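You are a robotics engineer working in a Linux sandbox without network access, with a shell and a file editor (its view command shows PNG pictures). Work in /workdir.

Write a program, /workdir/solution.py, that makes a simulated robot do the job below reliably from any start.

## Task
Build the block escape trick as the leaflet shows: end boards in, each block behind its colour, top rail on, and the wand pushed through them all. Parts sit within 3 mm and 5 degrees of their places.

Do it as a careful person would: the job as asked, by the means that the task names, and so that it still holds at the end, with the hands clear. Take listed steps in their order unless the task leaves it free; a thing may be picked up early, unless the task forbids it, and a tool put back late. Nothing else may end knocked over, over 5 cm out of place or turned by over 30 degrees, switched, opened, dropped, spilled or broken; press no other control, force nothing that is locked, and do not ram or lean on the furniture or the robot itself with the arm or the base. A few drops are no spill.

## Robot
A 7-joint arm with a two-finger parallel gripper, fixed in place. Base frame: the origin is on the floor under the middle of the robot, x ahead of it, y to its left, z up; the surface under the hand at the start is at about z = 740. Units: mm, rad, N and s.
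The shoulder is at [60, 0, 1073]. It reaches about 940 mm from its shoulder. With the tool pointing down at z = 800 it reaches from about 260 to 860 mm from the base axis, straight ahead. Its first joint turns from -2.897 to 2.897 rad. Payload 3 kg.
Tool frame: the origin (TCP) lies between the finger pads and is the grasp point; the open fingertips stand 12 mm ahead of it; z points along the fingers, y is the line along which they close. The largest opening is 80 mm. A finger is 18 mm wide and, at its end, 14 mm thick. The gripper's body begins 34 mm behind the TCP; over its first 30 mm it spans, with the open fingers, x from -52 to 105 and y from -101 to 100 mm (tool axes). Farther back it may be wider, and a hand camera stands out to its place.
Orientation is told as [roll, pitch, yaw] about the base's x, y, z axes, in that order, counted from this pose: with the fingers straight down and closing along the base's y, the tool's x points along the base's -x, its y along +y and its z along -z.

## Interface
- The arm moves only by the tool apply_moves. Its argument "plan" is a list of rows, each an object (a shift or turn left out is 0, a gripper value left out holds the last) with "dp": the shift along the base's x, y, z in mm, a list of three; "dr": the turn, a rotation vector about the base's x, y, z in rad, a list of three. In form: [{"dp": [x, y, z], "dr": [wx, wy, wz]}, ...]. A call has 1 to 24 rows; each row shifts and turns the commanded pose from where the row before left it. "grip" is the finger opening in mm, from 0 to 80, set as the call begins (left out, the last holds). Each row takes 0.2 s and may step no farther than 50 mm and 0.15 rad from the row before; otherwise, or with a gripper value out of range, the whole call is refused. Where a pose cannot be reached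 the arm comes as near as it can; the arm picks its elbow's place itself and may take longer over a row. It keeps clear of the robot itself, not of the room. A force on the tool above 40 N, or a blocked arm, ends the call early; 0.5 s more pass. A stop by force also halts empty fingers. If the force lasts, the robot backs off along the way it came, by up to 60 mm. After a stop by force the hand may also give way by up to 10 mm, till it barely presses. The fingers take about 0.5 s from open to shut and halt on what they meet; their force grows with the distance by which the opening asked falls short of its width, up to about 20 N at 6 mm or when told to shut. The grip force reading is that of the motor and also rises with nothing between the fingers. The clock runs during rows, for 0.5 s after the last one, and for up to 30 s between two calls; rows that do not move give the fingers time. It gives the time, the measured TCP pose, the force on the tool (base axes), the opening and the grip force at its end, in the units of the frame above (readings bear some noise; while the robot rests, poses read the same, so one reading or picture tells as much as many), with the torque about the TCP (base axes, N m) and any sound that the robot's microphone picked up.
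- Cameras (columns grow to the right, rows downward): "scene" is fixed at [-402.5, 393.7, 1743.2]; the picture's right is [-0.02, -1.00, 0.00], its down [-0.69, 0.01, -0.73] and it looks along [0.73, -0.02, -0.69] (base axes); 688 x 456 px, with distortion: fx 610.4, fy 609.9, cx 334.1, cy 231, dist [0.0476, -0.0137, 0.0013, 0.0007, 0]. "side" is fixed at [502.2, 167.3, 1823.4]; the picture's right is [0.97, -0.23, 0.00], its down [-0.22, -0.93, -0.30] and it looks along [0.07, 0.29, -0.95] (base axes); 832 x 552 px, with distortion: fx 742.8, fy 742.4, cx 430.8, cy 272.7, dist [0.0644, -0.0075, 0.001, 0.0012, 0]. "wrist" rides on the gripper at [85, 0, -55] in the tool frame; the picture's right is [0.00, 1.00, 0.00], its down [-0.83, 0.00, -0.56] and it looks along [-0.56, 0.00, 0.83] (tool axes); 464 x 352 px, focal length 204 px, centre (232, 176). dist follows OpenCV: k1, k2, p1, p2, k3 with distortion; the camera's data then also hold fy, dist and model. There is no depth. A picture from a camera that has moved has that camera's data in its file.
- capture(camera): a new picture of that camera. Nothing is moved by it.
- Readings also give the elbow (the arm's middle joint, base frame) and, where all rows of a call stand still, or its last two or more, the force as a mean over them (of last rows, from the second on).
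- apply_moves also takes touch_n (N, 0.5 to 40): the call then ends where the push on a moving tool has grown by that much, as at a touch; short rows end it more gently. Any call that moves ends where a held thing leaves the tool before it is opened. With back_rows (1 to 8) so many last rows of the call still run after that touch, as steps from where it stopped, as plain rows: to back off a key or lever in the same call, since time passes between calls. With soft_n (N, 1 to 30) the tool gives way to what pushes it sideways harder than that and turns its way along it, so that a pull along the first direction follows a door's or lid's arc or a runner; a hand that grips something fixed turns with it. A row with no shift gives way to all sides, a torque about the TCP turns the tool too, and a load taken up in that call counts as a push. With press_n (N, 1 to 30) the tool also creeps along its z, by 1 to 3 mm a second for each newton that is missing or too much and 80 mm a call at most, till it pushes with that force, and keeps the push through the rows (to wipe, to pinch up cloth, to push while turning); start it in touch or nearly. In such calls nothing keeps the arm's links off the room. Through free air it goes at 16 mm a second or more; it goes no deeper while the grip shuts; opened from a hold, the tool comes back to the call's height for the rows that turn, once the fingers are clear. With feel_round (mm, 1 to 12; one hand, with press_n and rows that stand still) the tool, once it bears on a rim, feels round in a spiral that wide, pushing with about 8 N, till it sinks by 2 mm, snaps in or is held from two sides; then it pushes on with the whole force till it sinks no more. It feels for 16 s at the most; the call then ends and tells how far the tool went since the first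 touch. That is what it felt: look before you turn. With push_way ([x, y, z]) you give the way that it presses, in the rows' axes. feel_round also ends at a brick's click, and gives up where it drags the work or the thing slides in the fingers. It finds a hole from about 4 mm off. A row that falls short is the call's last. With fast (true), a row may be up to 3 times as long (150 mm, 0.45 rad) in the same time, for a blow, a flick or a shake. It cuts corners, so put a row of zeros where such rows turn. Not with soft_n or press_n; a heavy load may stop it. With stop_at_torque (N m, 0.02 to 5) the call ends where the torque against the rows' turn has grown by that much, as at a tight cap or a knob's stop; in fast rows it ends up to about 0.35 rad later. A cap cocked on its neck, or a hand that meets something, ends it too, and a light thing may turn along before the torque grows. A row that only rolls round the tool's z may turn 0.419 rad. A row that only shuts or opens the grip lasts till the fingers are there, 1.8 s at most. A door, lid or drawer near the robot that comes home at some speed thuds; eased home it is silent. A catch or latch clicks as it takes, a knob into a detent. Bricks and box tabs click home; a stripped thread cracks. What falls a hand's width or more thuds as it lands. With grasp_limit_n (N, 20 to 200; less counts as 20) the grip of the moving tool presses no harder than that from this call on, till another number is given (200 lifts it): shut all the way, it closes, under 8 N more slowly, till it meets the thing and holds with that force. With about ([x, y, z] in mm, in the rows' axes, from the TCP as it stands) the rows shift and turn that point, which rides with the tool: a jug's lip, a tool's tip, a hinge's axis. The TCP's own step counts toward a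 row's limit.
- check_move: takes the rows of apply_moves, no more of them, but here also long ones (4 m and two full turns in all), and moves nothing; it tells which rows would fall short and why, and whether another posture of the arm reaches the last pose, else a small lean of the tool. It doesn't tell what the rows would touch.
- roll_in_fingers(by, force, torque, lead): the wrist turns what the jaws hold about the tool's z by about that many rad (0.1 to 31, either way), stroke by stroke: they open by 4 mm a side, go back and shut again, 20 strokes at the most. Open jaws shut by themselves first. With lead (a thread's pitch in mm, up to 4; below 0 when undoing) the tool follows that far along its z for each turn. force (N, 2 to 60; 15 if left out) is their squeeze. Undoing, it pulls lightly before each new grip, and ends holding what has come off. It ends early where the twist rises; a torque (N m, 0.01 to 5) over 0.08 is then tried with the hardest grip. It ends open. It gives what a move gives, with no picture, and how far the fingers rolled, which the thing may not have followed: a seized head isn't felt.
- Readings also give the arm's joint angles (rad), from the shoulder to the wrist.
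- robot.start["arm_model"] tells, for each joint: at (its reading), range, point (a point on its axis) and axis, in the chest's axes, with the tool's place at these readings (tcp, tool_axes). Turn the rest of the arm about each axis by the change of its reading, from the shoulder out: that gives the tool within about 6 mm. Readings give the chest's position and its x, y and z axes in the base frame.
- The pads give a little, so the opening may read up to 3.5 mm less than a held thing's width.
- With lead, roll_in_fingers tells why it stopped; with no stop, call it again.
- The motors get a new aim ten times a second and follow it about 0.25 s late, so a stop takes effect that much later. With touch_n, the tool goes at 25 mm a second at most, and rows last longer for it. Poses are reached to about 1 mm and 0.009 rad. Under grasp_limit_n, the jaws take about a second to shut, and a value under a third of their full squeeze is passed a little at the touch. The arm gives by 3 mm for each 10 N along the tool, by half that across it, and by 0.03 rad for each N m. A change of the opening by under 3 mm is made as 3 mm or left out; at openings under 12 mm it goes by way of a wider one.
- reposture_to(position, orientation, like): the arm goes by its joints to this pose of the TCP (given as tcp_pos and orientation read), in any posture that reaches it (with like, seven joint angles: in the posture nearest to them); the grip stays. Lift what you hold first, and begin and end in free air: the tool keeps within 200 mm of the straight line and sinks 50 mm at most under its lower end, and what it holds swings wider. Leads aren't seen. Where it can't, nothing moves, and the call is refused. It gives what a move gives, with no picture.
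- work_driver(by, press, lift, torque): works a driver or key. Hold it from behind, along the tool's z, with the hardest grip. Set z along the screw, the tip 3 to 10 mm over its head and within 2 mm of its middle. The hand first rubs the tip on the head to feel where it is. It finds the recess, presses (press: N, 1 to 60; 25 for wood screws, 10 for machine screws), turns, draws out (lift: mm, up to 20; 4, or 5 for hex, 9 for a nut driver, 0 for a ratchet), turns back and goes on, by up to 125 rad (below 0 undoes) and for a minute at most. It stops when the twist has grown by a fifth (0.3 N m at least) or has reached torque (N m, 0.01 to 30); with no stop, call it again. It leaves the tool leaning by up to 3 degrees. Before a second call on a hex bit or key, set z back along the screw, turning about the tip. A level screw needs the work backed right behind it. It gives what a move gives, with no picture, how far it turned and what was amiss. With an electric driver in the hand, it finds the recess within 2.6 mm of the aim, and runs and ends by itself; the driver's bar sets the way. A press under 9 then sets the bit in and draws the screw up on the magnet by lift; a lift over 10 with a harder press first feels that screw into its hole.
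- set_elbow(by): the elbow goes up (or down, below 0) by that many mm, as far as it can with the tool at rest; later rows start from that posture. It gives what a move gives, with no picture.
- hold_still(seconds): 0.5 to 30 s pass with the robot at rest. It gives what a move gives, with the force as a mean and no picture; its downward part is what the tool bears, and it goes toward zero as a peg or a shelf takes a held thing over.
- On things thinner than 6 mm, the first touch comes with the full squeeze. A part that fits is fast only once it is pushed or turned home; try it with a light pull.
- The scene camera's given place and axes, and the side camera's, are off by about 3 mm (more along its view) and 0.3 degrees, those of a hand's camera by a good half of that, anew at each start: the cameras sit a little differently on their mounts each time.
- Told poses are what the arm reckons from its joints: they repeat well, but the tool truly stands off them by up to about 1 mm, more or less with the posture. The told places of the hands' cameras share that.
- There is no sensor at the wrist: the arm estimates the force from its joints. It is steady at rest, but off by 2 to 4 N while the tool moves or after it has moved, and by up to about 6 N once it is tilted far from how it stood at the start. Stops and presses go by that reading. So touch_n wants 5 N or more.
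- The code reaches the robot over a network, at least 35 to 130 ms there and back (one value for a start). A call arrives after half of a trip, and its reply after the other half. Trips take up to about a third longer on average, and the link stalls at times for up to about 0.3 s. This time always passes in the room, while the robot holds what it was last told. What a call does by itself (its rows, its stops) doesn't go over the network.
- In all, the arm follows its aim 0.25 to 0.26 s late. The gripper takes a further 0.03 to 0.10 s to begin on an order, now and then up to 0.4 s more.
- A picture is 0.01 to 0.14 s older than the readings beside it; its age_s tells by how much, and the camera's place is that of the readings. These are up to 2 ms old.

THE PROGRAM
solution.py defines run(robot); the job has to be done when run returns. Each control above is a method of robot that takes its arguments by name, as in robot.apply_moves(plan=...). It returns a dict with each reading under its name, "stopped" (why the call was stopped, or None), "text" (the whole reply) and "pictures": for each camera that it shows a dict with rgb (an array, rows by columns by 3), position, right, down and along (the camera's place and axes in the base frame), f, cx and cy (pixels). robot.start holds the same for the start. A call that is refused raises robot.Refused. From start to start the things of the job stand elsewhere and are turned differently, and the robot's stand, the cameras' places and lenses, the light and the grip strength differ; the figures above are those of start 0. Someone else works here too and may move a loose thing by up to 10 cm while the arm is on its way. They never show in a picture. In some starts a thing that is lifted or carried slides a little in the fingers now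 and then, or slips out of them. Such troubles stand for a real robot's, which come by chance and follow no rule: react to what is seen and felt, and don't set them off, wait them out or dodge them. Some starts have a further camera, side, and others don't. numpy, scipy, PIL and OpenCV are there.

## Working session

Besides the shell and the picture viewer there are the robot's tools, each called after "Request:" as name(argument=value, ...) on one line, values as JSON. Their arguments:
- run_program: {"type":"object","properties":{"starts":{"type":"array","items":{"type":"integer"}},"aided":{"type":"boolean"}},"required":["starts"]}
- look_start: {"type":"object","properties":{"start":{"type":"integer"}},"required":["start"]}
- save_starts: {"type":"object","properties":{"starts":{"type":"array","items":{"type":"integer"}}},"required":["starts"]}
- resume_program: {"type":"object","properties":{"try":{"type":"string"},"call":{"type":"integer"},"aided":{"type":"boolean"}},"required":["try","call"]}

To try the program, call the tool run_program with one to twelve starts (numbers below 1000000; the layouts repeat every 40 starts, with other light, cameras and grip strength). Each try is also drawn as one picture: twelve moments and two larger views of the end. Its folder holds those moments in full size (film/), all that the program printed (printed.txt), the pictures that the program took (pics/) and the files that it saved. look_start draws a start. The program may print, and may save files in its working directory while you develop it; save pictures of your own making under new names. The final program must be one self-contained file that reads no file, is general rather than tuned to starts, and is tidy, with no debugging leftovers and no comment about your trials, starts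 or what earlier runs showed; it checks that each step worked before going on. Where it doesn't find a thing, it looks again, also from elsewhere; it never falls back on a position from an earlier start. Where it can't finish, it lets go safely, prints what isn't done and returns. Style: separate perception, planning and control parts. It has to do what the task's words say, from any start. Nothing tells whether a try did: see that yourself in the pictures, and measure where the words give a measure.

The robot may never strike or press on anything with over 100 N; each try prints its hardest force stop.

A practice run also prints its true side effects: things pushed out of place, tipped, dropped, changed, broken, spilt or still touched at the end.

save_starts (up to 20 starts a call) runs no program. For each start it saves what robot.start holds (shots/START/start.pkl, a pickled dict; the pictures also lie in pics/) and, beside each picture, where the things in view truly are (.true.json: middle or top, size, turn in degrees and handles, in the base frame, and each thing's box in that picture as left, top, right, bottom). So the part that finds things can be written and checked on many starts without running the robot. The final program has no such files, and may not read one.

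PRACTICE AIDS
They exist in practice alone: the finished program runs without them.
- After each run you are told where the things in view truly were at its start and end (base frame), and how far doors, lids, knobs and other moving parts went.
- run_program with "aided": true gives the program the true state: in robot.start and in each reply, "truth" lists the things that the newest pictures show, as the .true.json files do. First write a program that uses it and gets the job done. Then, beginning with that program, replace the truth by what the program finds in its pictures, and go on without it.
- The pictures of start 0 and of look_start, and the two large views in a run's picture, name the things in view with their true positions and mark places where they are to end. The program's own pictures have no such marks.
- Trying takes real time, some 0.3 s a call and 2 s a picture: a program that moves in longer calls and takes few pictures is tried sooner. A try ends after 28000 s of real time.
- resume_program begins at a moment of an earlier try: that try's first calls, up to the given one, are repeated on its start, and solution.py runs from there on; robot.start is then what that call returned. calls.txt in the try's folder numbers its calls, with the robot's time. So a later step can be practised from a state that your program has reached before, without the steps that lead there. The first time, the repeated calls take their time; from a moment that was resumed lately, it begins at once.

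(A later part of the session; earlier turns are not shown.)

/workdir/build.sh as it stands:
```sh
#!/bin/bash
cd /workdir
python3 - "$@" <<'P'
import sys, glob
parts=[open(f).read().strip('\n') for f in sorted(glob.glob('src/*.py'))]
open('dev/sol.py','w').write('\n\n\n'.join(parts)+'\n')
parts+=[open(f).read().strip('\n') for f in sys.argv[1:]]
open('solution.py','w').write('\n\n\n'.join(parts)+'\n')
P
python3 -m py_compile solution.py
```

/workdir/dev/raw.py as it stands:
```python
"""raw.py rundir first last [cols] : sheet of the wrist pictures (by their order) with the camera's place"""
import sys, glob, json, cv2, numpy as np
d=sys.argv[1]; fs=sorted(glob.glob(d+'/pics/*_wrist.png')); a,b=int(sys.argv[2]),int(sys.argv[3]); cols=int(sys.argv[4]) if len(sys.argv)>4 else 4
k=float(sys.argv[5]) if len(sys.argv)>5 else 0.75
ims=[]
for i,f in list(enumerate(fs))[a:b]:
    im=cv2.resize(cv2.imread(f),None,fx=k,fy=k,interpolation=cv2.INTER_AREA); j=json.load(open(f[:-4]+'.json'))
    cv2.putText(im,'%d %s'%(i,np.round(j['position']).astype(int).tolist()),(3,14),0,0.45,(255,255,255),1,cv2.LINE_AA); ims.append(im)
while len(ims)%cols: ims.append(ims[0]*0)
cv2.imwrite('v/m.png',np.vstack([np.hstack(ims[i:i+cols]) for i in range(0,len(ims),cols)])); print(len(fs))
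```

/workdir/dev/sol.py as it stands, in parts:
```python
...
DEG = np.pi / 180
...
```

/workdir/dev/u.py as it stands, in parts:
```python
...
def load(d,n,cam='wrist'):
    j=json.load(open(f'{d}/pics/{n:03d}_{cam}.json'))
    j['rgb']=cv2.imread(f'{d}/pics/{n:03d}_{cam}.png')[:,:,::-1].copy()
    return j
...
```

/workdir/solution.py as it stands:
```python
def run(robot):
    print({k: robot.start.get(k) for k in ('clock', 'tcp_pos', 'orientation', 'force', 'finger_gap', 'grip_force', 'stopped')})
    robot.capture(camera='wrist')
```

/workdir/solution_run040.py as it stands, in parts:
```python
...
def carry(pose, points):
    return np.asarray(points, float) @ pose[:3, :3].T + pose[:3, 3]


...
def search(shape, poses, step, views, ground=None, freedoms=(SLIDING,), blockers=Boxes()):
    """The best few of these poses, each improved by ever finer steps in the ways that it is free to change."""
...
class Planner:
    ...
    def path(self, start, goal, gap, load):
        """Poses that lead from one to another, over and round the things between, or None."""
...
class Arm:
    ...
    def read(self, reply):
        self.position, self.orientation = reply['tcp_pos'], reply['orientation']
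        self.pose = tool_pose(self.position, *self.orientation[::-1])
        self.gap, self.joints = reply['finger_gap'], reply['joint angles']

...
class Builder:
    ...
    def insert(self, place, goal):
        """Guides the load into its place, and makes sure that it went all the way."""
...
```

Request:
resume_program(try="041_start1052", call=197)

```text
start 1052: the program ran to its end; ended at 367 s after 1 calls; force stops 0; side effects: none; picture: runs/045_start1052/film.png
truly, at the start (base frame, mm): weighted plinth middle [619.0, 261.0, 755.0], turned -46.0 degrees; green block middle [359.0, 578.0, 762.0], turned -41.0 degrees; red block middle [374.0, 488.0, 762.0], turned -30.0 degrees; yellow block middle [305.0, 617.0, 762.0], turned -120.0 degrees; purple block middle [267.0, 566.0, 762.0], turned -36.0 degrees; orange block middle [412.0, 539.0, 762.0], turned 54.0 degrees; blue block middle [321.0, 527.0, 762.0], turned 54.0 degrees; end board middle [366.0, 656.0, 774.0], turned -36.0 degrees; end board middle [430.0, 609.0, 774.0], turned -36.0 degrees; top rail middle [824.0, 288.0, 762.0], turned -42.0 degrees; black wand middle [790.0, 251.0, 762.0], turned -42.0 degrees
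truly, at the end (base frame, mm): weighted plinth middle [619.0, 261.0, 755.0], turned -46.0 degrees; green block middle [557.0, 326.0, 781.0], turned -46.0 degrees; red block middle [582.0, 300.0, 781.0], turned -46.0 degrees; yellow block middle [607.0, 274.0, 781.0], turned 133.0 degrees; purple block middle [632.0, 248.0, 781.0], turned -46.0 degrees; orange block middle [657.0, 222.0, 781.0], turned -46.0 degrees; blue block middle [682.0, 196.0, 781.0], turned -46.0 degrees; end board middle [700.0, 177.0, 786.0], turned -46.0 degrees; end board middle [538.0, 346.0, 786.0], turned -46.0 degrees; top rail middle [619.0, 262.0, 807.0], turned -46.0 degrees; black wand middle [738.0, 138.0, 778.0], turned 134.0 degrees; wand tray middle [809.0, 272.0, 751.0], turned -42.0 degrees
{'clock': 366.9, 'tcp_pos': [840.5, 42.0, 842.9], 'orientation': [0.003, -0.068, 2.384], 'force': [1.2, 1.0, 1.4], 'finger_gap': 25.8, 'grip_force': 0.1, 'stopped': None}
```

```bash
cd /workdir && python3 dev/raw.py runs/041_start1052 38 54 4 0.75; sed -n 318,346p solution_run040.py; sed -n 1313,1328p solution_run040.py; sed -n 1381,1396p solution_run040.py; sed -n 1089,1100p solution_run040.py
```

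```text
57

QUARTER = np.pi / 2
CUBE, PITCH = 32.0, 36.0
POCKET_X = (np.arange(6) - 2.5) * PITCH
SLOT_X, DOT_Y, PLINTH_TOP = 117.5, -33.0, 15.0
SHOULDER_Z = 14.5
WAND_END, WAND_RADIUS, WAND_BAND = 147.0, 6.0, 112.0
LONG_LEANS = [Z + slope * X for slope in (0.09, 0.18, 0.29, 0.42)]

# How high the parts sit in the plinth's frame.
BLOCK_Z, BOARD_Z = PLINTH_TOP + 11, PLINTH_TOP + 16
RAIL_Z, WAND_Z = BOARD_Z + SHOULDER_Z + 6.2, BLOCK_Z - 1


def bore(centre, length):
    """The chamfered mouths of a hole for the wand."""
    return np.concatenate([ring(centre + way * X * (length / 2 - depth), way * X, radius, count)
                           for way in (-1, 1) for radius, depth, count in ((6.9, 1.4, 18), (8.4, 0, 8))])


def block_shape(colour):
    edges = prism(rectangle(CUBE, CUBE), CUBE, 4)
    faces = [placed(spots((-10, 10), (-10, 10), [CUBE / 2]), turn(r * QUARTER)) for r in (0 * X, X, 2 * X, -X, Y, -Y)]
    shape = Shape(Boxes([shift()], [CUBE / 2] * 3), [edges, bore(0 * X, CUBE)],
                  {colour: faces + [halo(prism(rectangle(CUBE, CUBE), CUBE, 16), 6)]}, step=8, least=0.22,
                  flips=(X, Y, Z), rests=(Z, X), leans=(Z + 0.4 * Y, Z + Y, Z + 0.4 * X, Z + X, X + 0.4 * Z),
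                  telling=2.5)
    shape.symmetries += [symmetry @ turn(X * QUARTER) for symmetry in shape.symmetries]
    shape.lookalikes += [turn(Y * QUARTER), turn(Z * QUARTER)]
def wand_grasps(offsets, rolls, depths):
    groups = [pinches(Y, 12, x * X, depths, pitches=(0, 10, 15, 20, 30)) for x in both_ways(*offsets)]
    return clear_of(WAND, [rolled(group[group['pose'][:, 2, 2] < -0.8], roll) for group in groups for roll in rolls])


def threading_grasps():
    """The wand is best held near its middle, and so that the camera sees its far end."""
    grasps = wand_grasps((5, 30, 60, 110), both_ways(0, 10, 20, 30), {4: 0.0, 7.5: 1.0})
    ends = [carry(inverse(pose), -np.sign(pose[0, 0]) * WAND_END * X) for pose in grasps['pose']]
    hidden = [PALM.grown(margin).hide(np.array(ends), CAMERA_MOUNT[:3, 3]) for margin in (1, 4)]
    grasps['cost'] += (grasps['pose'][:, 0, 3] / 80) ** 2 + 2.5 * hidden[0] + hidden[1]
    return grasps


GRASPS = {BOARD: board_grasps(), RAIL: rail_grasps(), WAND: threading_grasps(),
          **{shape: block_grasps(shape) for shape in BLOCKS.values()}}
def assign_places(scene):
    """Gives each part its places on the plinth, and returns the parts in the leaflet's steps."""
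    plinth = scene.plinth
    slots = [Place(plinth, shift(way * SLOT_X, 0, BOARD_Z), hover=45, entry=12) for way in (-1, 1)]
    for board in scene.boards:
        board.places = slots
    for x, colour in zip(POCKET_X, scene.dots):
        scene.blocks[colour].places = [Place(plinth, shift(x, 0, BLOCK_Z), hover=48, entry=5)]
    scene.rail.places = [Place(plinth, shift(z=RAIL_Z), hover=28, entry=13.5)]
    scene.wand.places = [Place(plinth, shift(way * out, 0, BLOCK_Z), hover=SLOT_X + 28 + WAND_END - out,
                               entry=SLOT_X + 6 + WAND_END - out, leeway=30, back=way * X, cost=out / 40 - 0.5 * way)
                         for way in (-1, 1) for out in (93, 123, 153, 183)]
    blocks = list(scene.blocks.values())
    return [scene.boards, blocks[:3], blocks[3:], [scene.rail], [scene.wand]]


    def in_holes(self, offset):
        """The pose of the wand as it lies in the holes, so far off the middle; an end that stands far out droops."""
        mouth = np.sign(offset) * (SLOT_X + 6)
        droop = np.sign(offset) * np.interp(abs(offset), (123, 135, 158, 178), (0, 1, 1, 4)) * DEG
        return self.plinth.pose @ shift(mouth, 0, WAND_Z) @ turn(Y * droop) @ shift(offset - mouth)

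    def levelled_wand(self):
        return WAND.nearest(self.in_holes(0) @ shift(self.wand_offset()), self.wand.pose)

    def wand_offset(self):
        return (inverse(self.plinth.pose) @ self.wand.pose)[0, 3]
```

View /workdir/v/m.png

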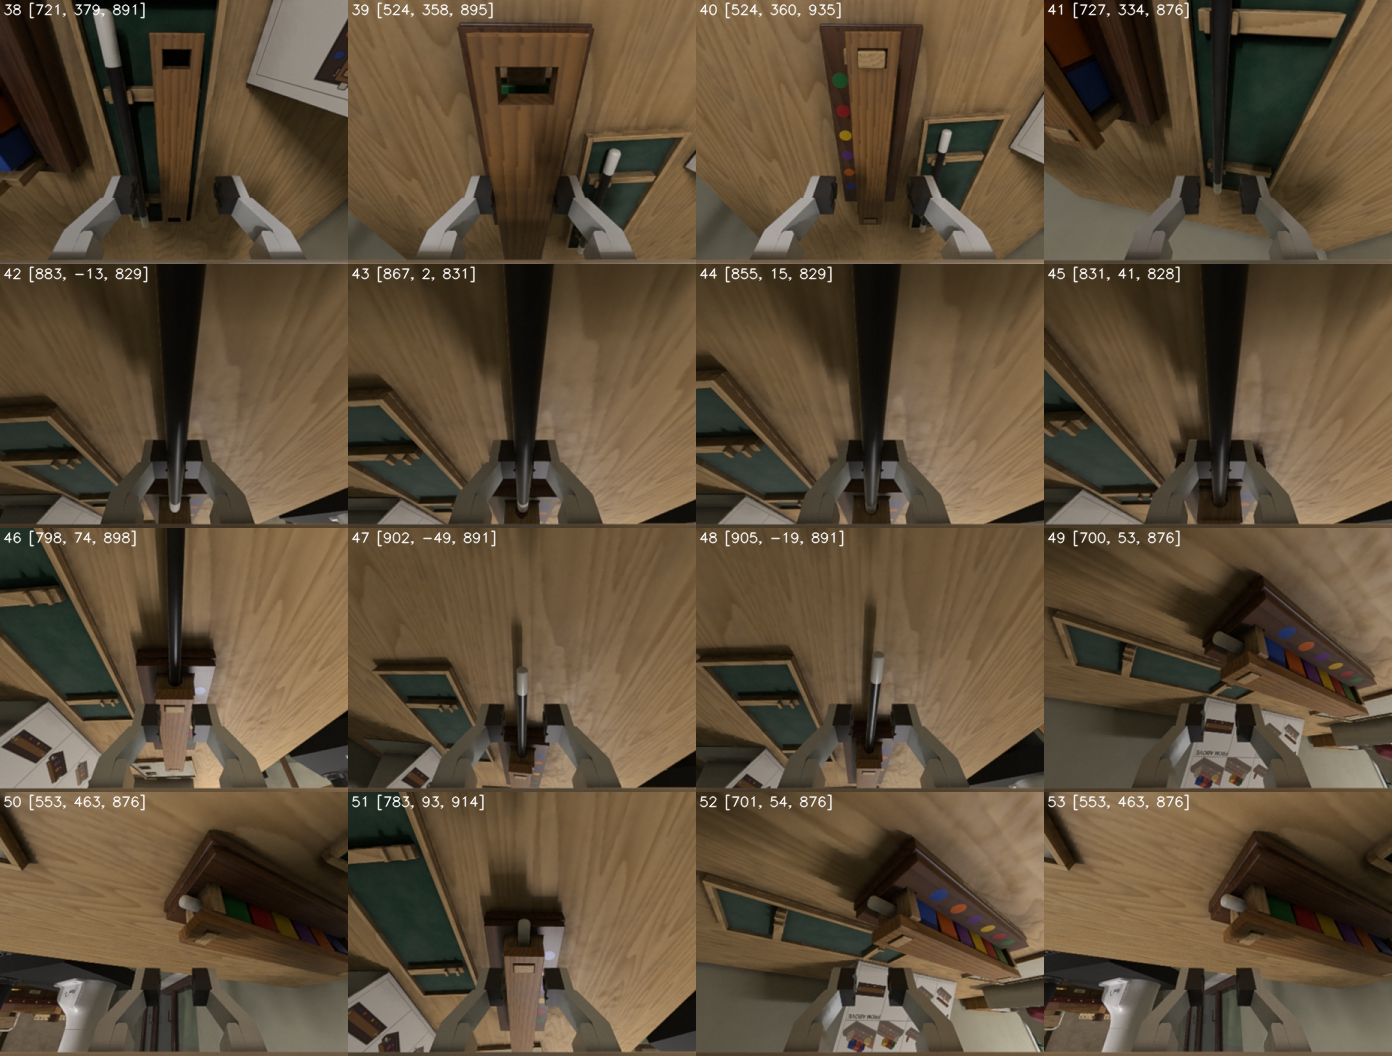

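Request:
resume_program(try="041_start1052", call=204)

```text
start 1052: the program ran to its end; ended at 390 s after 1 calls; force stops 0; side effects: escape wand is still touched; picture: runs/046_start1052/film.png
truly, at the start (base frame, mm): weighted plinth middle [619.0, 261.0, 755.0], turned -46.0 degrees; green block middle [359.0, 578.0, 762.0], turned -41.0 degrees; red block middle [374.0, 488.0, 762.0], turned -30.0 degrees; yellow block middle [305.0, 617.0, 762.0], turned -120.0 degrees; purple block middle [267.0, 566.0, 762.0], turned -36.0 degrees; orange block middle [412.0, 539.0, 762.0], turned 54.0 degrees; blue block middle [321.0, 527.0, 762.0], turned 54.0 degrees; end board middle [366.0, 656.0, 774.0], turned -36.0 degrees; end board middle [430.0, 609.0, 774.0], turned -36.0 degrees; top rail middle [824.0, 288.0, 762.0], turned -42.0 degrees; black wand middle [790.0, 251.0, 762.0], turned -42.0 degrees
truly, at the end (base frame, mm): weighted plinth middle [619.0, 261.0, 755.0], turned -46.0 degrees; green block middle [556.0, 326.0, 781.0], turned -46.0 degrees; red block middle [581.0, 300.0, 781.0], turned -46.0 degrees; yellow block middle [606.0, 274.0, 782.0], turned 134.0 degrees; purple block middle [631.0, 248.0, 783.0], turned -46.0 degrees; orange block middle [656.0, 223.0, 784.0], turned -46.0 degrees; blue block middle [680.0, 196.0, 785.0], turned -46.0 degrees; end board middle [699.0, 177.0, 791.0], turned -46.0 degrees; end board middle [537.0, 346.0, 787.0], turned -46.0 degrees; top rail middle [618.0, 263.0, 809.0], turned -46.0 degrees; black wand middle [622.0, 257.0, 784.0], turned 134.0 degrees; wand tray middle [809.0, 272.0, 751.0], turned -42.0 degrees
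{'clock': 389.6, 'tcp_pos': [719.5, 155.6, 786.3], 'orientation': [-0.002, 0.007, 2.339], 'force': [2.0, 0.0, -0.5], 'finger_gap': 10.6, 'grip_force': 32.8, 'stopped': None}
```

Request:
resume_program(try="041_start1052", call=201)

```text
start 1052: the program ran to its end; ended at 374 s after 1 calls; force stops 0; side effects: escape wand is still touched; picture: runs/047_start1052/film.png
truly, at the start (base frame, mm): weighted plinth middle [619.0, 261.0, 755.0], turned -46.0 degrees; green block middle [359.0, 578.0, 762.0], turned -41.0 degrees; red block middle [374.0, 488.0, 762.0], turned -30.0 degrees; yellow block middle [305.0, 617.0, 762.0], turned -120.0 degrees; purple block middle [267.0, 566.0, 762.0], turned -36.0 degrees; orange block middle [412.0, 539.0, 762.0], turned 54.0 degrees; blue block middle [321.0, 527.0, 762.0], turned 54.0 degrees; end board middle [366.0, 656.0, 774.0], turned -36.0 degrees; end board middle [430.0, 609.0, 774.0], turned -36.0 degrees; top rail middle [824.0, 288.0, 762.0], turned -42.0 degrees; black wand middle [790.0, 251.0, 762.0], turned -42.0 degrees
truly, at the end (base frame, mm): weighted plinth middle [619.0, 261.0, 755.0], turned -46.0 degrees; green block middle [557.0, 326.0, 781.0], turned -46.0 degrees; red block middle [582.0, 300.0, 781.0], turned -46.0 degrees; yellow block middle [607.0, 274.0, 781.0], turned 133.0 degrees; purple block middle [631.0, 248.0, 781.0], turned -47.0 degrees; orange block middle [656.0, 222.0, 781.0], turned -46.0 degrees; blue block middle [681.0, 196.0, 781.0], turned -47.0 degrees; end board middle [700.0, 176.0, 787.0], turned -46.0 degrees; end board middle [538.0, 346.0, 786.0], turned -46.0 degrees; top rail middle [619.0, 262.0, 807.0], turned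 -46.0 degrees; black wand middle [736.0, 137.0, 784.0], turned 134.0 degrees; wand tray middle [809.0, 272.0, 751.0], turned -42.0 degrees
{'clock': 374.2, 'tcp_pos': [834.0, 36.5, 786.6], 'orientation': [0.0, 0.003, 2.339], 'force': [1.3, 0.8, -0.2], 'finger_gap': 10.7, 'grip_force': 32.8, 'stopped': None}
```

```bash
cd /workdir && sed -n 985,1012p solution_run040.py; grep -n "PUSHING_GRASPS =" -A6 solution_run040.py; grep -h -B6 "PUSHED" runs/039_start263/hook.txt runs/038_start221/hook.txt | cut -c1-220; python3 - <<'EOF'
import pickle
L=pickle.load(open('/workdir/runs/039_start263/log.pkl','rb'))
print([t for t in L['views'][-3]['truth'] if 'wand' in t['name']])
EOF
```

```text
    def track(self, thing, views):
        """Finds a thing again in new views; tells whether it still is about where it was, as far as they show."""
        if thing is self.wand and thing.seat and abs(self.wand_offset()) < 40:
            return self.track_in_holes(views)
        before, earlier, blockers = thing.pose, thing.views[-2:], self.blockers(thing)
        if not self.adopt(thing, [before, self.nearby(thing.shape, before, views, blockers)], views, expected=True):
            return Sighting(thing.shape, before, views, blockers).sight < 20
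        if earlier and np.linalg.norm(thing.pose[:3, 3] - before[:3, 3]) < 3:
            self.adopt(thing, [thing.pose], earlier + views, expected=True)
        return True

    def track_in_holes(self, views):
        """Finds how far the wand is in, where little more than its tips may show; tells whether it may be there."""
        blockers, offset = self.blockers(self.wand), self.wand_offset()
        stiffness = slack((2, 0.7, 0.7), (0.01, 0.2, 0.2), self.plinth.pose[:3, :3])

        def fitted_near(middle):
            fits = (Fit(WAND, self.in_holes(middle + step), views, stiffness, blockers) for step in (0, -2, 2, -4, 4))
            return max((Sighting.of(WAND, fit, views, blockers) for fit in fits), key=lambda sighting: sighting.merit)

        likeliest = max(offset + np.arange(-100, 101, 2),
                        key=lambda at: Sighting(WAND, self.in_holes(at), views, blockers).gain)
        firm, slid = fitted_near(offset), fitted_near(likeliest)
        best = slid if slid.quality > WAND.least and slid.beats(firm, 0.1, 3) else firm
        if best.quality > 0.15:
            self.wand.pose = best.pose
        return best.sight < 45 or best.quality > 0.1

1329:PUSHING_GRASPS = wand_grasps((30, 60, 90, 115, 130, 139, 143, 146), both_ways(0, 5, 10, 20), {1: 0.0, 4: 0.2, 7.5: 0.8})
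1330-
1331-
1332-class Load:
1333-    """A thing in the hand, the grasp that holds it, and the pose of the tool that took it up."""
1334-
1335-    def __init__(self, thing, grasp):
[405s c235 p53] INSERT r398 tw-3 p-10 ro10 mouth [ 0.3  0.7 -0.3] [ 0.1 -0.1  0.2] -> [ 0.3  0.6 -0.2] [ 0.1 -0.2  0.2] n3 end [-0.6  0.1 -0.2] [ 0.1  0.1 -0.2] None [0.6, 1.1, -0.7]
[408s c238 p54]   plinth True [ 0.4 -0.4 -0.4] [ 0.  0. -0.] q0.41 err [ 0.  -0.2 -0.5] 0.2
[408s c238 p54]   track wand True [-5.6  1.2 -0.4] [-0.   0.   0.1] q45/0.62 err [ 4.7  4.4 -0.6] 0.2 tilt22 OFFSET 176.7
[410s c240 p55]   plinth True [-0.2  0.6  0. ] [-0. -0.  0.] q0.27 err [ 0.6 -0.4 -0.5] 0.2
[410s c240 p55]   track wand True [7.2 0.  1.3] [-0.  -0.2  0.1] q72/0.51 err [ 0.7 -1.4  0.2] 0.4 tilt22 OFFSET 183.9
[416s c243 p55] SEIZE wand w12 gap26 at [59.8  0.   1. ] r307 tw-1 p6 ro-0 read 11.0 off [0.3 0.  0.2] [ 0. -0.  0.]
[423s c247 p55] PUSHED to 147.3 felt [ 0.5 -0.   0.4] [ 0.2 -0.2  0.1] [-1.1, 0.4, -0.3] gap 11.0
[425s c249 p56]   plinth True [ 0.  -0.1 -0.1] [ 0.  0. -0.] q0.43 err [ 0.5 -0.3 -0.6] 0.2
[425s c249 p56]   track wand True [-0.5  1.2 -0.2] [-0.   0.   0.2] q67/0.54 err [ 0.4 -0.8 -0.2] 0.4 tilt23 OFFSET 146.8
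[431s c252 p56] SEIZE wand w12 gap26 at [113.7   0.    7.4] r291 tw-1 p9 ro-0 read 11.0 off [ 0.1  0.  -0.4] [0.  0.3 0. ]
[442s c257 p56] PUSHED to 58.9 felt [0.2 0.2 0.1] [0.2 0.1 0.1] [0.1, 0.8, 0.7] gap 11.0
[444s c259 p57]   plinth True [ 0.2 -0.2  0.1] [-0.  0. -0.] q0.51 err [ 0.3 -0.3 -0.6] 0.1
[444s c259 p57]   track wand True [-1.1  1.2 -0.2] [ 0.   0.  -0.3] q29/0.38 err [ 1.1 -0.5 -0.7] -0.2 tilt23 OFFSET 57.8
[450s c262 p57] SEIZE wand w12 gap26 at [146.   -0.7   7.5] r347 tw-2 p0 ro-5 read 10.8 off [-0.2 -0.  -0. ] [-0.   0.2  0. ]
[459s c266 p57] PUSHED to 0.4 felt [0.2 0.  0.5] [0.2 0.3 0.2] [-1.3, 1.0, 0.7] gap 11.0
--
[528s c295 p63] INSERT r560 tw93 p-19 ro-0 mouth [0.6 0.4 0.5] [-0.1  0.3 -0.1] -> [ 0.3  0.1 -0.2] [-0.1 -0.2 -0.1] n1 end [0.  0.2 0.2] [-0.   0.   0.1] None [0.3, -1.3, -0.2]
[531s c298 p64]   plinth True [ 0.5 -0.3 -0.7] [ 0.  0. -0.] q0.23 err [ 0.1 -0.1 -0.3] 0.6
[531s c298 p64]   track wand True [-0.8  0.2  0.1] [-0.   0.   0.1] q39/0.42 err [ 1.1 -0.6 -0.3] -0.3 OFFSET 92.2
[534s c300 p65]   plinth True [-0.1 -0.6  0.2] [-0. -0.  0.] q0.14 err [-0.4 -0.4 -0.1] 0.6
[534s c300 p65]   track wand True [-0.1  0.1  0. ] [-0.  0.  0.] q30/0.32 err [ 0.6 -0.7 -0.2] -0.3 OFFSET 92.1
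[539s c303 p65] SEIZE wand w12 gap26 at [146.7   0.    3.9] r570 tw102 p-10 ro-0 read 10.6 off [0.  0.  0.4] [0.  0.1 0. ]
[551s c308 p65] PUSHED to -0.1 felt [-0.1  0.7  0.3] [-0.   0.1 -0.2] [0.7, -0.2, 0.7] gap 10.6
[{'name': 'black wand', 'centre': [369.0, 384.0, 780.0], 'size': [294.0, 12.0, 12.0], 'yaw': 50.0, 'tilt': 23, 'foot_top_z': [772.0, 787.0]}]
```

```bash
cd /workdir && ./build.sh dev/hook.py >/dev/null; sed -n 1,40p dev/vis.py; cat > dev/droop.py <<'EOF'
"""height error of the wand's free end at the last look before each push"""
import sys,glob,re; sys.path.insert(0,'dev')
from vis import *
rows=[]
for f in sorted(glob.glob('runs/03[3-9]_*/log.pkl')):
    try: L=pickle.load(open(f,'rb'))
    except Exception: continue
    H=open(f[:-7]+'hook.txt').read().split('\n')
    V={v['n']:v for v in L['views']}
    for i,l in enumerate(H):
        if 'PUSHED' not in l: continue
        p=int(re.search(r'p(\d+)\]',l).group(1))
        ev=[e for e in L['events'] if e['kind']=='track' and e['name']=='wand' and e['pic']==p]
        if not ev or p not in V: continue
        T=[t for t in V[p]['truth'] if 'wand' in t['name']]; P=[t for t in V[p]['truth'] if 'plinth' in t['name']]
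        if not T or not P: continue
        T=T[0]; E=ev[-1]['pose']; out=np.array(T['centre'])-P[0]['centre']; off=np.hypot(*out[:2])
        s=np.sign(E[:2,0]@out[:2]); zest=carry(E,(s*140,0,0))[2]
        a=T.get('tilt',0)*DEG; hh=6*(abs(np.cos(a))+abs(np.sin(a))) if T.get('tilt',0)>6 else 6
        lo,hi=T.get('foot_top_z',(T['centre'][2]-6,T['centre'][2]+6)); span=max(hi-lo-2*hh,0)
        ztrue=(lo+hi)/2-span/2*140/147
        rows.append((off,zest,ztrue,T['centre'][2],T.get('tilt',0),f[5:-8],p))
rows.sort()
for r in rows:
    if r[0]>100: print('off %.0f est %.1f true %.1f err %.1f (centre %.0f tilt %d) %s p%d'%(r[0],r[1],r[2],r[1]-r[2],*r[3:]))
print(len(rows), np.abs([r[1]-r[2] for r in rows if r[0]<=100]).max())
EOF
python3 dev/droop.py
```

```text
import sys; sys.path.insert(0,'/workdir/dev')
import json, pickle, glob, re
from sol import *
def old(d,n,gap=80,mount=np.eye(4)):
    j=json.load(open(f'{d}/pics/{n:03d}_wrist.json')); j['rgb']=cv2.imread(f'{d}/pics/{n:03d}_wrist.png')[:,:,::-1].copy()
    cam=frame(j['right'],j['down'],j['along'],j['position']); tool=cam@inverse(CAMERA_MOUNT)
    return View(j,tool,gap,mount)
def tpose(t): return upright(*t['centre'],t['yaw']*DEG)
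def image(v,gain=1.3,k=4):
    im=np.clip(v.light**(1/2.2)*255*gain,0,255).astype(np.uint8)[:,:,::-1]
    return cv2.resize(im,None,fx=k,fy=k,interpolation=cv2.INTER_CUBIC)
def overlay(v,shape,pose,im=None,k=4,gain=1.3,col=(0,255,255),blockers=Boxes()):
    if im is None: im=image(v,gain,k)
    c=Contour(shape,pose,v,blockers,2)
    for p in c.pixels: cv2.circle(im,tuple(np.round(((p+0.5)*k-0.5)*16).astype(int).tolist()),16,col,-1,cv2.LINE_AA,4)
    return im,c
def crop(v,shape,pose,size=400,gain=1.3,blockers=Boxes(),text=''):
    px=v.project(shape.solids.at(pose).corners()); px=np.clip(px,0,v.size); lo,hi=px.min(0),px.max(0)
    m=(lo+hi)/2; h=max((hi-lo).max()/2*1.25,12); k=size/(2*h)
    M=np.array([[k,0,size/2-k*m[0]],[0,k,size/2-k*m[1]]])
    im=cv2.warpAffine(np.clip(v.light**(1/2.2)*255*gain,0,255).astype(np.uint8)[:,:,::-1].copy(),M,(size,size),flags=cv2.INTER_CUBIC)
    c=Contour(shape,pose,v,blockers,2)
    for p in c.pixels: cv2.circle(im,tuple(np.round((M@[*p,1])*16).astype(int).tolist()),20,(0,255,255),-1,cv2.LINE_AA,4)
    cv2.putText(im,text,(3,14),0,0.5,(255,255,255),1)
    return im
def sheet(ims,cols,out='/workdir/v/m.png'):
    ims=list(ims)
    while len(ims)%cols: ims.append(ims[0]*0)
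    cv2.imwrite(out,np.vstack([np.hstack(ims[r:r+cols]) for r in range(0,len(ims),cols)]))
np.set_printoptions(precision=2,suppress=True,linewidth=170)
def dataset(which=None):
    for f in sorted(glob.glob('/workdir/runs/008_*/log.pkl')):
        s=int(re.search(r'start(\d+)',f).group(1))
        if which and s not in which: continue
        d=pickle.load(open(f,'rb')); T={}
        for l in d['log']:
            for k,t in enumerate(l['truth']):
                n=t['name']
                if 'yaw' not in t: continue
                if n=='end board': n+=str(k%2)
off 109 est 780.0 true 779.5 err 0.5 (centre 780 tilt 45) 038_start263 p71
off 116 est 779.0 true 779.5 err -0.5 (centre 780 tilt 23) 039_start268 p53
off 123 est 778.1 true 777.1 err 1.0 (centre 780 tilt 1) 039_start226 p45
off 123 est 777.8 true 777.7 err 0.1 (centre 780 tilt 19) 035_start275 p31
off 144 est 775.0 true 776.6 err -1.7 (centre 779 tilt 45) 033_start275 p7
off 144 est 775.1 true 776.6 err -1.5 (centre 779 tilt 45) 036_start275 p6
off 146 est 775.7 true 776.0 err -0.3 (centre 779 tilt 23) 039_start268 p52
off 146 est 776.3 true 776.0 err 0.3 (centre 779 tilt 23) 039_start263 p56
off 148 est 776.0 true 776.1 err -0.1 (centre 779 tilt 1) 038_start215 p49
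off 149 est 776.5 true 776.0 err 0.4 (centre 779 tilt 23) 038_start254 p47
off 150 est 776.4 true 775.2 err 1.2 (centre 779 tilt 6) 037_start209 p49
off 151 est 776.7 true 776.3 err 0.3 (centre 779 tilt 13) 039_start232 p46
off 151 est 776.5 true 776.1 err 0.3 (centre 779 tilt 1) 039_start229 p46
off 152 est 776.5 true 776.1 err 0.3 (centre 779 tilt 2) 038_start212 p48
off 152 est 775.7 true 776.1 err -0.5 (centre 779 tilt 1) 037_start203 p49
off 153 est 776.0 true 775.2 err 0.8 (centre 779 tilt 1) 039_start234 p47
off 154 est 776.3 true 776.1 err 0.2 (centre 779 tilt 1) 037_start200 p59
off 154 est 776.0 true 776.1 err -0.0 (centre 779 tilt 24) 037_start206 p47
off 154 est 776.4 true 776.0 err 0.3 (centre 779 tilt 9) 039_start227 p48
off 155 est 774.3 true 775.2 err -0.9 (centre 779 tilt 1) 037_start204 p45
off 176 est 767.0 true 772.4 err -5.4 (centre 778 tilt 12) 037_start202 p57
off 177 est 766.3 true 770.6 err -4.3 (centre 777 tilt 14) 037_start207 p51
off 179 est 766.1 true 769.8 err -3.7 (centre 777 tilt 39) 033_start275 p6
off 180 est 765.2 true 769.8 err -4.6 (centre 777 tilt 39) 036_start275 p5
off 181 est 765.9 true 768.4 err -2.5 (centre 776 tilt 3) 038_start217 p45
off 182 est 766.8 true 767.9 err -1.0 (centre 776 tilt 45) 038_start263 p70
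off 182 est 765.2 true 768.3 err -3.0 (centre 776 tilt 23) 039_start268 p51
off 183 est 766.2 true 768.3 err -2.1 (centre 776 tilt 23) 037_start208 p47
off 183 est 767.0 true 768.2 err -1.2 (centre 776 tilt 22) 039_start263 p55
off 185 est 765.8 true 766.5 err -0.7 (centre 775 tilt 4) 038_start213 p45
off 186 est 765.7 true 767.3 err -1.6 (centre 776 tilt 23) 038_start254 p46
59 1.176271776911335
```

Request:
run_program(starts=[1052], aided=true)

```text
start 1052: the program ran to its end; ended at 441 s after 246 calls; force stops 0; side effects: none; picture: runs/048_start1052/film.png
truly, at the start (base frame, mm): weighted plinth middle [619.0, 261.0, 755.0], turned -46.0 degrees; green block middle [359.0, 578.0, 762.0], turned -41.0 degrees; red block middle [374.0, 488.0, 762.0], turned -30.0 degrees; yellow block middle [305.0, 617.0, 762.0], turned -120.0 degrees; purple block middle [267.0, 566.0, 762.0], turned -36.0 degrees; orange block middle [412.0, 539.0, 762.0], turned 54.0 degrees; blue block middle [321.0, 527.0, 762.0], turned 54.0 degrees; end board middle [366.0, 656.0, 774.0], turned -36.0 degrees; end board middle [430.0, 609.0, 774.0], turned -36.0 degrees; top rail middle [824.0, 288.0, 762.0], turned -42.0 degrees; black wand middle [790.0, 251.0, 762.0], turned -42.0 degrees
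truly, at the end (base frame, mm): weighted plinth middle [619.0, 261.0, 755.0], turned -46.0 degrees; green block middle [556.0, 326.0, 781.0], turned -46.0 degrees; red block middle [582.0, 300.0, 781.0], turned -46.0 degrees; yellow block middle [607.0, 274.0, 781.0], turned 134.0 degrees; purple block middle [631.0, 248.0, 781.0], turned -46.0 degrees; orange block middle [656.0, 222.0, 781.0], turned -46.0 degrees; blue block middle [681.0, 196.0, 781.0], turned -46.0 degrees; end board middle [700.0, 176.0, 786.0], turned -46.0 degrees; end board middle [538.0, 346.0, 786.0], turned -47.0 degrees; top rail middle [618.0, 261.0, 807.0], turned -46.0 degrees; black wand middle [619.0, 260.0, 780.0], turned 134.0 degrees; block tray middle [360.0, 580.0, 746.0], turned -36.0 degrees; block escape leaflet middle [718.0, 619.0, 873.0], turned -45.0 degrees; wand tray middle [809.0, 272.0, 751.0], turned -42.0 degrees
```

```bash
cd /workdir && grep -n "SEIZE top rail" runs/048_start1052/hook.txt | head -1; tail -42 runs/048_start1052/hook.txt | cut -c1-210; python3 - <<'EOF'
import pickle
L=pickle.load(open('/workdir/runs/048_start1052/log.pkl','rb'))
for v in L['views'][-14:]:
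    print(v['n'],[(t['centre'],t.get('tilt'),t.get('foot_top_z')) for t in v['truth'] if 'wand' in t['name']])
EOF
```

```text
110:[347s c195 p48] SEIZE top rail w38 gap52 at [50.   0.   6.5] r794 tw-65 p-0 ro0 read 37.4 off [ 0.2  0.  -0. ] [0.  0.2 0. ]
[308s c176 p43]   held purple block True [-0.4 -0.2  0.6] [-0.4  0.4 -0. ] q37/0.32 err [-0.8  0.9 -0. ] 0.5
[308s c176 p43]   plinth True [-0.4  0.3 -0.4] [ 0.  -0.  -0.1] q0.35 err [-0.5  0.3  0.1] -0.2
[313s c179 p43]      touch [-0.1 -0.1 -2.8] [ 0.1 -0.1  0.5] [1.9, 0.6, -0.7]
[313s c179 p43] INSERT r623 tw110 p1 ro-0 mouth [0.4 0.  0.1] [0.1 0.  0.5] -> [0.4 0.  0.1] [0.1 0.  0.5] n0 end [-0.1  0.1  0.5] [ 0.1  0.1 -0.5] touch [1.9, 0.6, -0.7]
[316s c182 p44]   plinth True [ 0.3 -0.  -0. ] [-0. -0. -0.] q0.35 err [-0.3  0.   0.1] -0.2
[316s c182 p44]   track purple block True [-0.4 -0.1 -0.6] [-0.  -0.   0.3] q12/0.14 err [-1.3  0.3 -0.5] 1.1 SEAT [-0.4 -0.1 -0.6] [-0.  -0.   0.3]
[316s c182 p44] INSPECT
[327s c187 p46]   plinth True [-0.2 -0.2 -0.2] [ 0.  0. -0.] q0.40 err [-0.6  0.  -0.1] -0.2
[327s c187 p46]   track yellow block True [ 0.1  0.1 -0.1] [ 0.  -0.   0.2] q106/0.56 err [-0.9 -0.2 -0.5] -0.5 SEAT [ 0.3 -0.1 -0.3] [ 0.1 -0.  -0.3]
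[327s c187 p46]   track red block True [0.4 0.6 0.4] [ 0.  -0.1 -1. ] q121/0.58 err [-1.   0.1 -0.5] -0.7 SEAT [ 0.   0.1 -0.2] [ 0.  -0.1 -0.5]
[327s c187 p46]   track green block True [0.5 0.2 0.7] [ 0.  -0.   0.4] q90/0.38 err [-0.8 -0.2 -0.6] -0.7 SEAT [ 0.2 -0.  -0.3] [ 0.  -0.1 -0.5]
[327s c187 p46]   track blue block True [-0.1  0.8  0.4] [ 0.   0.  -1.1] q109/0.45 err [-0.8  0.6 -0.2] -0.5 SEAT [ 0.   0.8 -0.2] [ 0.  -0.  -0.2]
[327s c187 p46]   track orange block True [-0.1  0.1  0.5] [-0.  -0.  -0.5] q93/0.45 err [-1.1  0.2  0. ] -0.9 SEAT [-0.   0.3  0. ] [-0.  -0.1 -0.7]
[327s c187 p46]   track purple block True [0.  0.8 0.7] [ 0.1 -0.  -0.7] q78/0.39 err [-1.   0.8  0. ] 0.4 SEAT [-0.4  0.7  0.1] [ 0.1 -0.  -0.4]
[327s c187 p46]   track end board True [-0.3 -0.7  1. ] [ 0.   0.  -0.2] q33/0.22 err [-0.8  0.1 -0. ] -0.5 SEAT [-0.1  0.3  0.4] [ 0.   0.  -0.3]
[327s c187 p46]   track end board True [ 0.2  0.6 -0.2] [ 0.  -0.1 -0.6] q22/0.15 err [ 0.1 -0.1  0.3] 0.4 SEAT [-0.2  0.7  0.2] [ 0.  -0.2 -0.4]
[332s c189 p47]   track top rail True [ 0.9  4.4 -1.8] [-0.   0.1 -0. ] q68/0.59 err [-2.1  2.3 -1.4] 0.4 
[342s c192 p48]   track top rail True [-1.7  0.1  1.4] [-0.   0.1  0.1] q109/0.65 err [-0.9  1.1  0. ] 0.4 
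[347s c195 p48] SEIZE top rail w38 gap52 at [50.   0.   6.5] r794 tw-65 p-0 ro0 read 37.4 off [ 0.2  0.  -0. ] [0.  0.2 0. ]
[352s c199 p49]   held top rail True [ 0.4  0.3 -0.3] [-0.1 -0.2  0.2] q50/0.58 err [-0.1 -0.3 -0.3] 0.3
[352s c199 p49]   plinth True [-0.5  0.   0.6] [0. 0. 0.] q0.58 err [-0.9  0.4  0.5] -0.2
[360s c205 p49] INSERT r603 tw-76 p-0 ro-0 mouth [0.  0.3 0.4] [0.2 0.3 0. ] -> [-0.1  0.   0.5] [-0.  -0.1  0. ] n3 end [-0.3  0.2 -0.1] [ 0.  -0.1 -0. ] None [0.9, -1.2, 4.4]
[364s c208 p50]   plinth True [0.4 0.1 0.4] [-0.  0.  0.] q0.51 err [-0.6  0.2  0.9] -0.1
[364s c208 p50]   track top rail True [-0.3 -0.  -0.7] [-0.  -0.2 -0.1] q86/0.53 err [-0.9 -0.5 -0.2] -0.3 SEAT [-0.3 -0.  -0.7] [-0.  -0.2 -0.1]
[368s c210 p51]   track wand True [-1. -0.  0.] [-0.   0.1 -0.1] q67/0.41 err [0.6 0.7 0.2] 0.3 
[374s c213 p51] SEIZE wand w12 gap26 at [-3.7 -1.3  7.3] r776 tw-59 p-9 ro-10 read 10.6 off [-0.6  0.  -0.3] [-0.   0.3  0. ]
[384s c218 p52]   held wand True [ 0.3 -0.2 -0.4] [-0.  -0.1  0.1] q38/0.28 err [-0.7  2.2  0.3] 0.0 tilt7
[384s c218 p52]   plinth True [0. 0. 0.] [-0. -0. -0.] q0.09 err [-0.6  0.2  0.9] -0.1
[391s c224 p54]    STAGE stayed err [-0.6  0.2  0.9] -0.1 [0.7, -0.1, -1.5]
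[400s c226 p54] INSERT r679 tw121 p-10 ro-0 mouth [ 0.6 -0.4  0.2] [-0.2  0.1 -0.1] -> [ 0.3  0.2 -0.2] [-0.2  0.1 -0.1] n1 end [-0.3 -0.1  0.2] [-0.1 -0.2  0.2] None [2.0, 0.6, -0.4]
[403s c229 p55]   plinth True [ 0.3  0.  -0.9] [0. 0. 0.] q0.13 err [-0.4 -0.  -0.1] -0.1
[403s c229 p55]   track wand True [-0.3 -0.4 -0.2] [ 0.  0. -0.] q26/0.39 err [-2.1  1.9  0.5] -0.2 tilt5 OFFSET 152.4
[406s c231 p56]   plinth True [ 0.3 -0.2 -0.4] [ 0. -0.  0.] q0.23 err [-0.4 -0.3 -0.5] -0.1
[406s c231 p56]   track wand True [ 2.  -0.1 -0.3] [-0.   0.1  0.1] q46/0.36 err [-0.7  0.2 -0.2] -0.0 tilt5 OFFSET 154.4
[412s c234 p56] SEIZE wand w12 gap26 at [146.    0.    7.5] r767 tw131 p-1 ro0 read 10.6 off [-0.5  0.  -0.3] [0.  0.2 0. ]
[430s c240 p56] PUSHED to 1.1 felt [ 0.6 -0.2 -0.7] [ 0.2  0.1 -0.3] [3.5, 0.0, 4.2] gap 10.6
[430s c240 p56] INSPECT
[439s c245 p58]   plinth True [-0.4 -0.4 -0.2] [ 0.  -0.  -0.1] q0.40 err [-0.9 -0.3 -0.7] -0.1
[439s c245 p58]   track top rail True [-0.3 -0.4  0.8] [-0.   0.2 -0.1] q121/0.46 err [-0.8 -0.1 -0.9] -0.4 SEAT [-0.6 -0.4  0. ] [-0.1 -0.1 -0.2]
[439s c245 p58]   track wand True [-0.3  0.  -0.3] [-0.   0.  -0.1] q47/0.64 err [-0.4  0.2 -0.9] -0.2 tilt4 OFFSET 0.7
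[439s c245 p58] VERDICT n 10 worst 1.0 black wand yaw 1 wand [ 0.7 -0.7  0. ]
[439s c245 p58] cpu 41
45 [([790.0, 251.0, 762.0], 0, [756.0, 768.0]), ([809.0, 272.0, 751.0], 0, [740.0, 762.0])]
46 [([790.0, 251.0, 762.0], 0, [756.0, 768.0]), ([809.0, 272.0, 751.0], 0, [740.0, 762.0])]
47 [([790.0, 251.0, 762.0], 0, [756.0, 768.0]), ([809.0, 272.0, 751.0], 0, [740.0, 762.0])]
48 [([790.0, 251.0, 762.0], 0, [756.0, 768.0]), ([809.0, 272.0, 751.0], 0, [740.0, 762.0])]
49 [([790.0, 251.0, 762.0], 0, [756.0, 768.0]), ([809.0, 272.0, 751.0], 0, [740.0, 762.0])]
50 [([790.0, 251.0, 762.0], 0, [756.0, 768.0]), ([809.0, 272.0, 751.0], 0, [740.0, 762.0])]
51 [([790.0, 251.0, 762.0], 0, [756.0, 768.0]), ([809.0, 272.0, 751.0], 0, [740.0, 762.0])]
52 [([822.0, 48.0, 782.0], 7, [775.0, 790.0]), ([809.0, 272.0, 751.0], 0, [740.0, 762.0])]
53 [([809.0, 62.0, 783.0], 7, [775.0, 790.0]), ([809.0, 272.0, 751.0], 0, [740.0, 762.0])]
54 [([785.0, 87.0, 782.0], 7, [775.0, 789.0]), ([809.0, 272.0, 751.0], 0, [740.0, 762.0])]
55 [([726.0, 149.0, 779.0], 5, [769.0, 789.0]), ([809.0, 272.0, 751.0], 0, [740.0, 762.0])]
56 [([726.0, 149.0, 779.0], 5, [769.0, 789.0]), ([809.0, 272.0, 751.0], 0, [740.0, 762.0])]
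57 [([619.0, 260.0, 780.0], 4, [773.0, 786.0]), ([809.0, 272.0, 751.0], 0, [740.0, 762.0])]
58 [([619.0, 260.0, 780.0], 4, [773.0, 786.0]), ([809.0, 272.0, 751.0], 0, [740.0, 762.0])]
```

```bash
cd /workdir && cat > solution.py <<'EOF'
def run(robot):
    print({k: robot.start.get(k) for k in ('clock', 'tcp_pos', 'orientation', 'force', 'finger_gap', 'grip_force', 'stopped')})
    print([t for t in robot.capture(camera='wrist')['truth'] if 'black wand' in t['name']])
    r = robot.apply_moves(plan=[{'dp': [0, 0, 0]}] * 3, grip=0.0)
    print(r['tcp_pos'], r['force'], r['finger_gap'])
    print([t for t in robot.capture(camera='wrist')['truth'] if 'black wand' in t['name']])
EOF
```

```text
(no output)
```

Request:
resume_program(try="041_start1052", call=199, aided=true)

```text
start 1052: the program ran to its end; ended at 373 s after 3 calls; force stops 0; side effects: escape wand is still touched; picture: runs/049_start1052/film.png
truly, at the start (base frame, mm): weighted plinth middle [619.0, 261.0, 755.0], turned -46.0 degrees; green block middle [359.0, 578.0, 762.0], turned -41.0 degrees; red block middle [374.0, 488.0, 762.0], turned -30.0 degrees; yellow block middle [305.0, 617.0, 762.0], turned -120.0 degrees; purple block middle [267.0, 566.0, 762.0], turned -36.0 degrees; orange block middle [412.0, 539.0, 762.0], turned 54.0 degrees; blue block middle [321.0, 527.0, 762.0], turned 54.0 degrees; end board middle [366.0, 656.0, 774.0], turned -36.0 degrees; end board middle [430.0, 609.0, 774.0], turned -36.0 degrees; top rail middle [824.0, 288.0, 762.0], turned -42.0 degrees; black wand middle [790.0, 251.0, 762.0], turned -42.0 degrees
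truly, at the end (base frame, mm): weighted plinth middle [619.0, 261.0, 755.0], turned -46.0 degrees; green block middle [557.0, 326.0, 781.0], turned -46.0 degrees; red block middle [582.0, 300.0, 781.0], turned -46.0 degrees; yellow block middle [607.0, 274.0, 781.0], turned 133.0 degrees; purple block middle [632.0, 248.0, 781.0], turned -46.0 degrees; orange block middle [657.0, 222.0, 781.0], turned -46.0 degrees; blue block middle [682.0, 196.0, 781.0], turned -46.0 degrees; end board middle [700.0, 177.0, 786.0], turned -46.0 degrees; end board middle [538.0, 346.0, 786.0], turned -46.0 degrees; top rail middle [619.0, 262.0, 807.0], turned -46.0 degrees; black wand middle [738.0, 138.0, 778.0], turned 134.0 degrees; wand tray middle [809.0, 272.0, 751.0], turned -42.0 degrees
{'clock': 371.3, 'tcp_pos': [834.9, 36.7, 773.7], 'orientation': [0.003, -0.068, 2.337], 'force': [1.3, 0.8, 1.7], 'finger_gap': 25.8, 'grip_force': 0.1, 'stopped': None}
[{'name': 'black wand', 'centre': [738.0, 138.0, 778.0], 'size': [294.0, 12.0, 12.0], 'yaw': 134.0, 'tilt': 13, 'foot_top_z': [767.0, 789.0]}]
[834.8, 36.6, 773.7] [1.4, 0.7, 1.7] 10.9
[{'name': 'black wand', 'centre': [738.0, 138.0, 778.0], 'size': [294.0, 12.0, 12.0], 'yaw': 134.0, 'tilt': 13, 'foot_top_z': [767.0, 790.0]}]
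```

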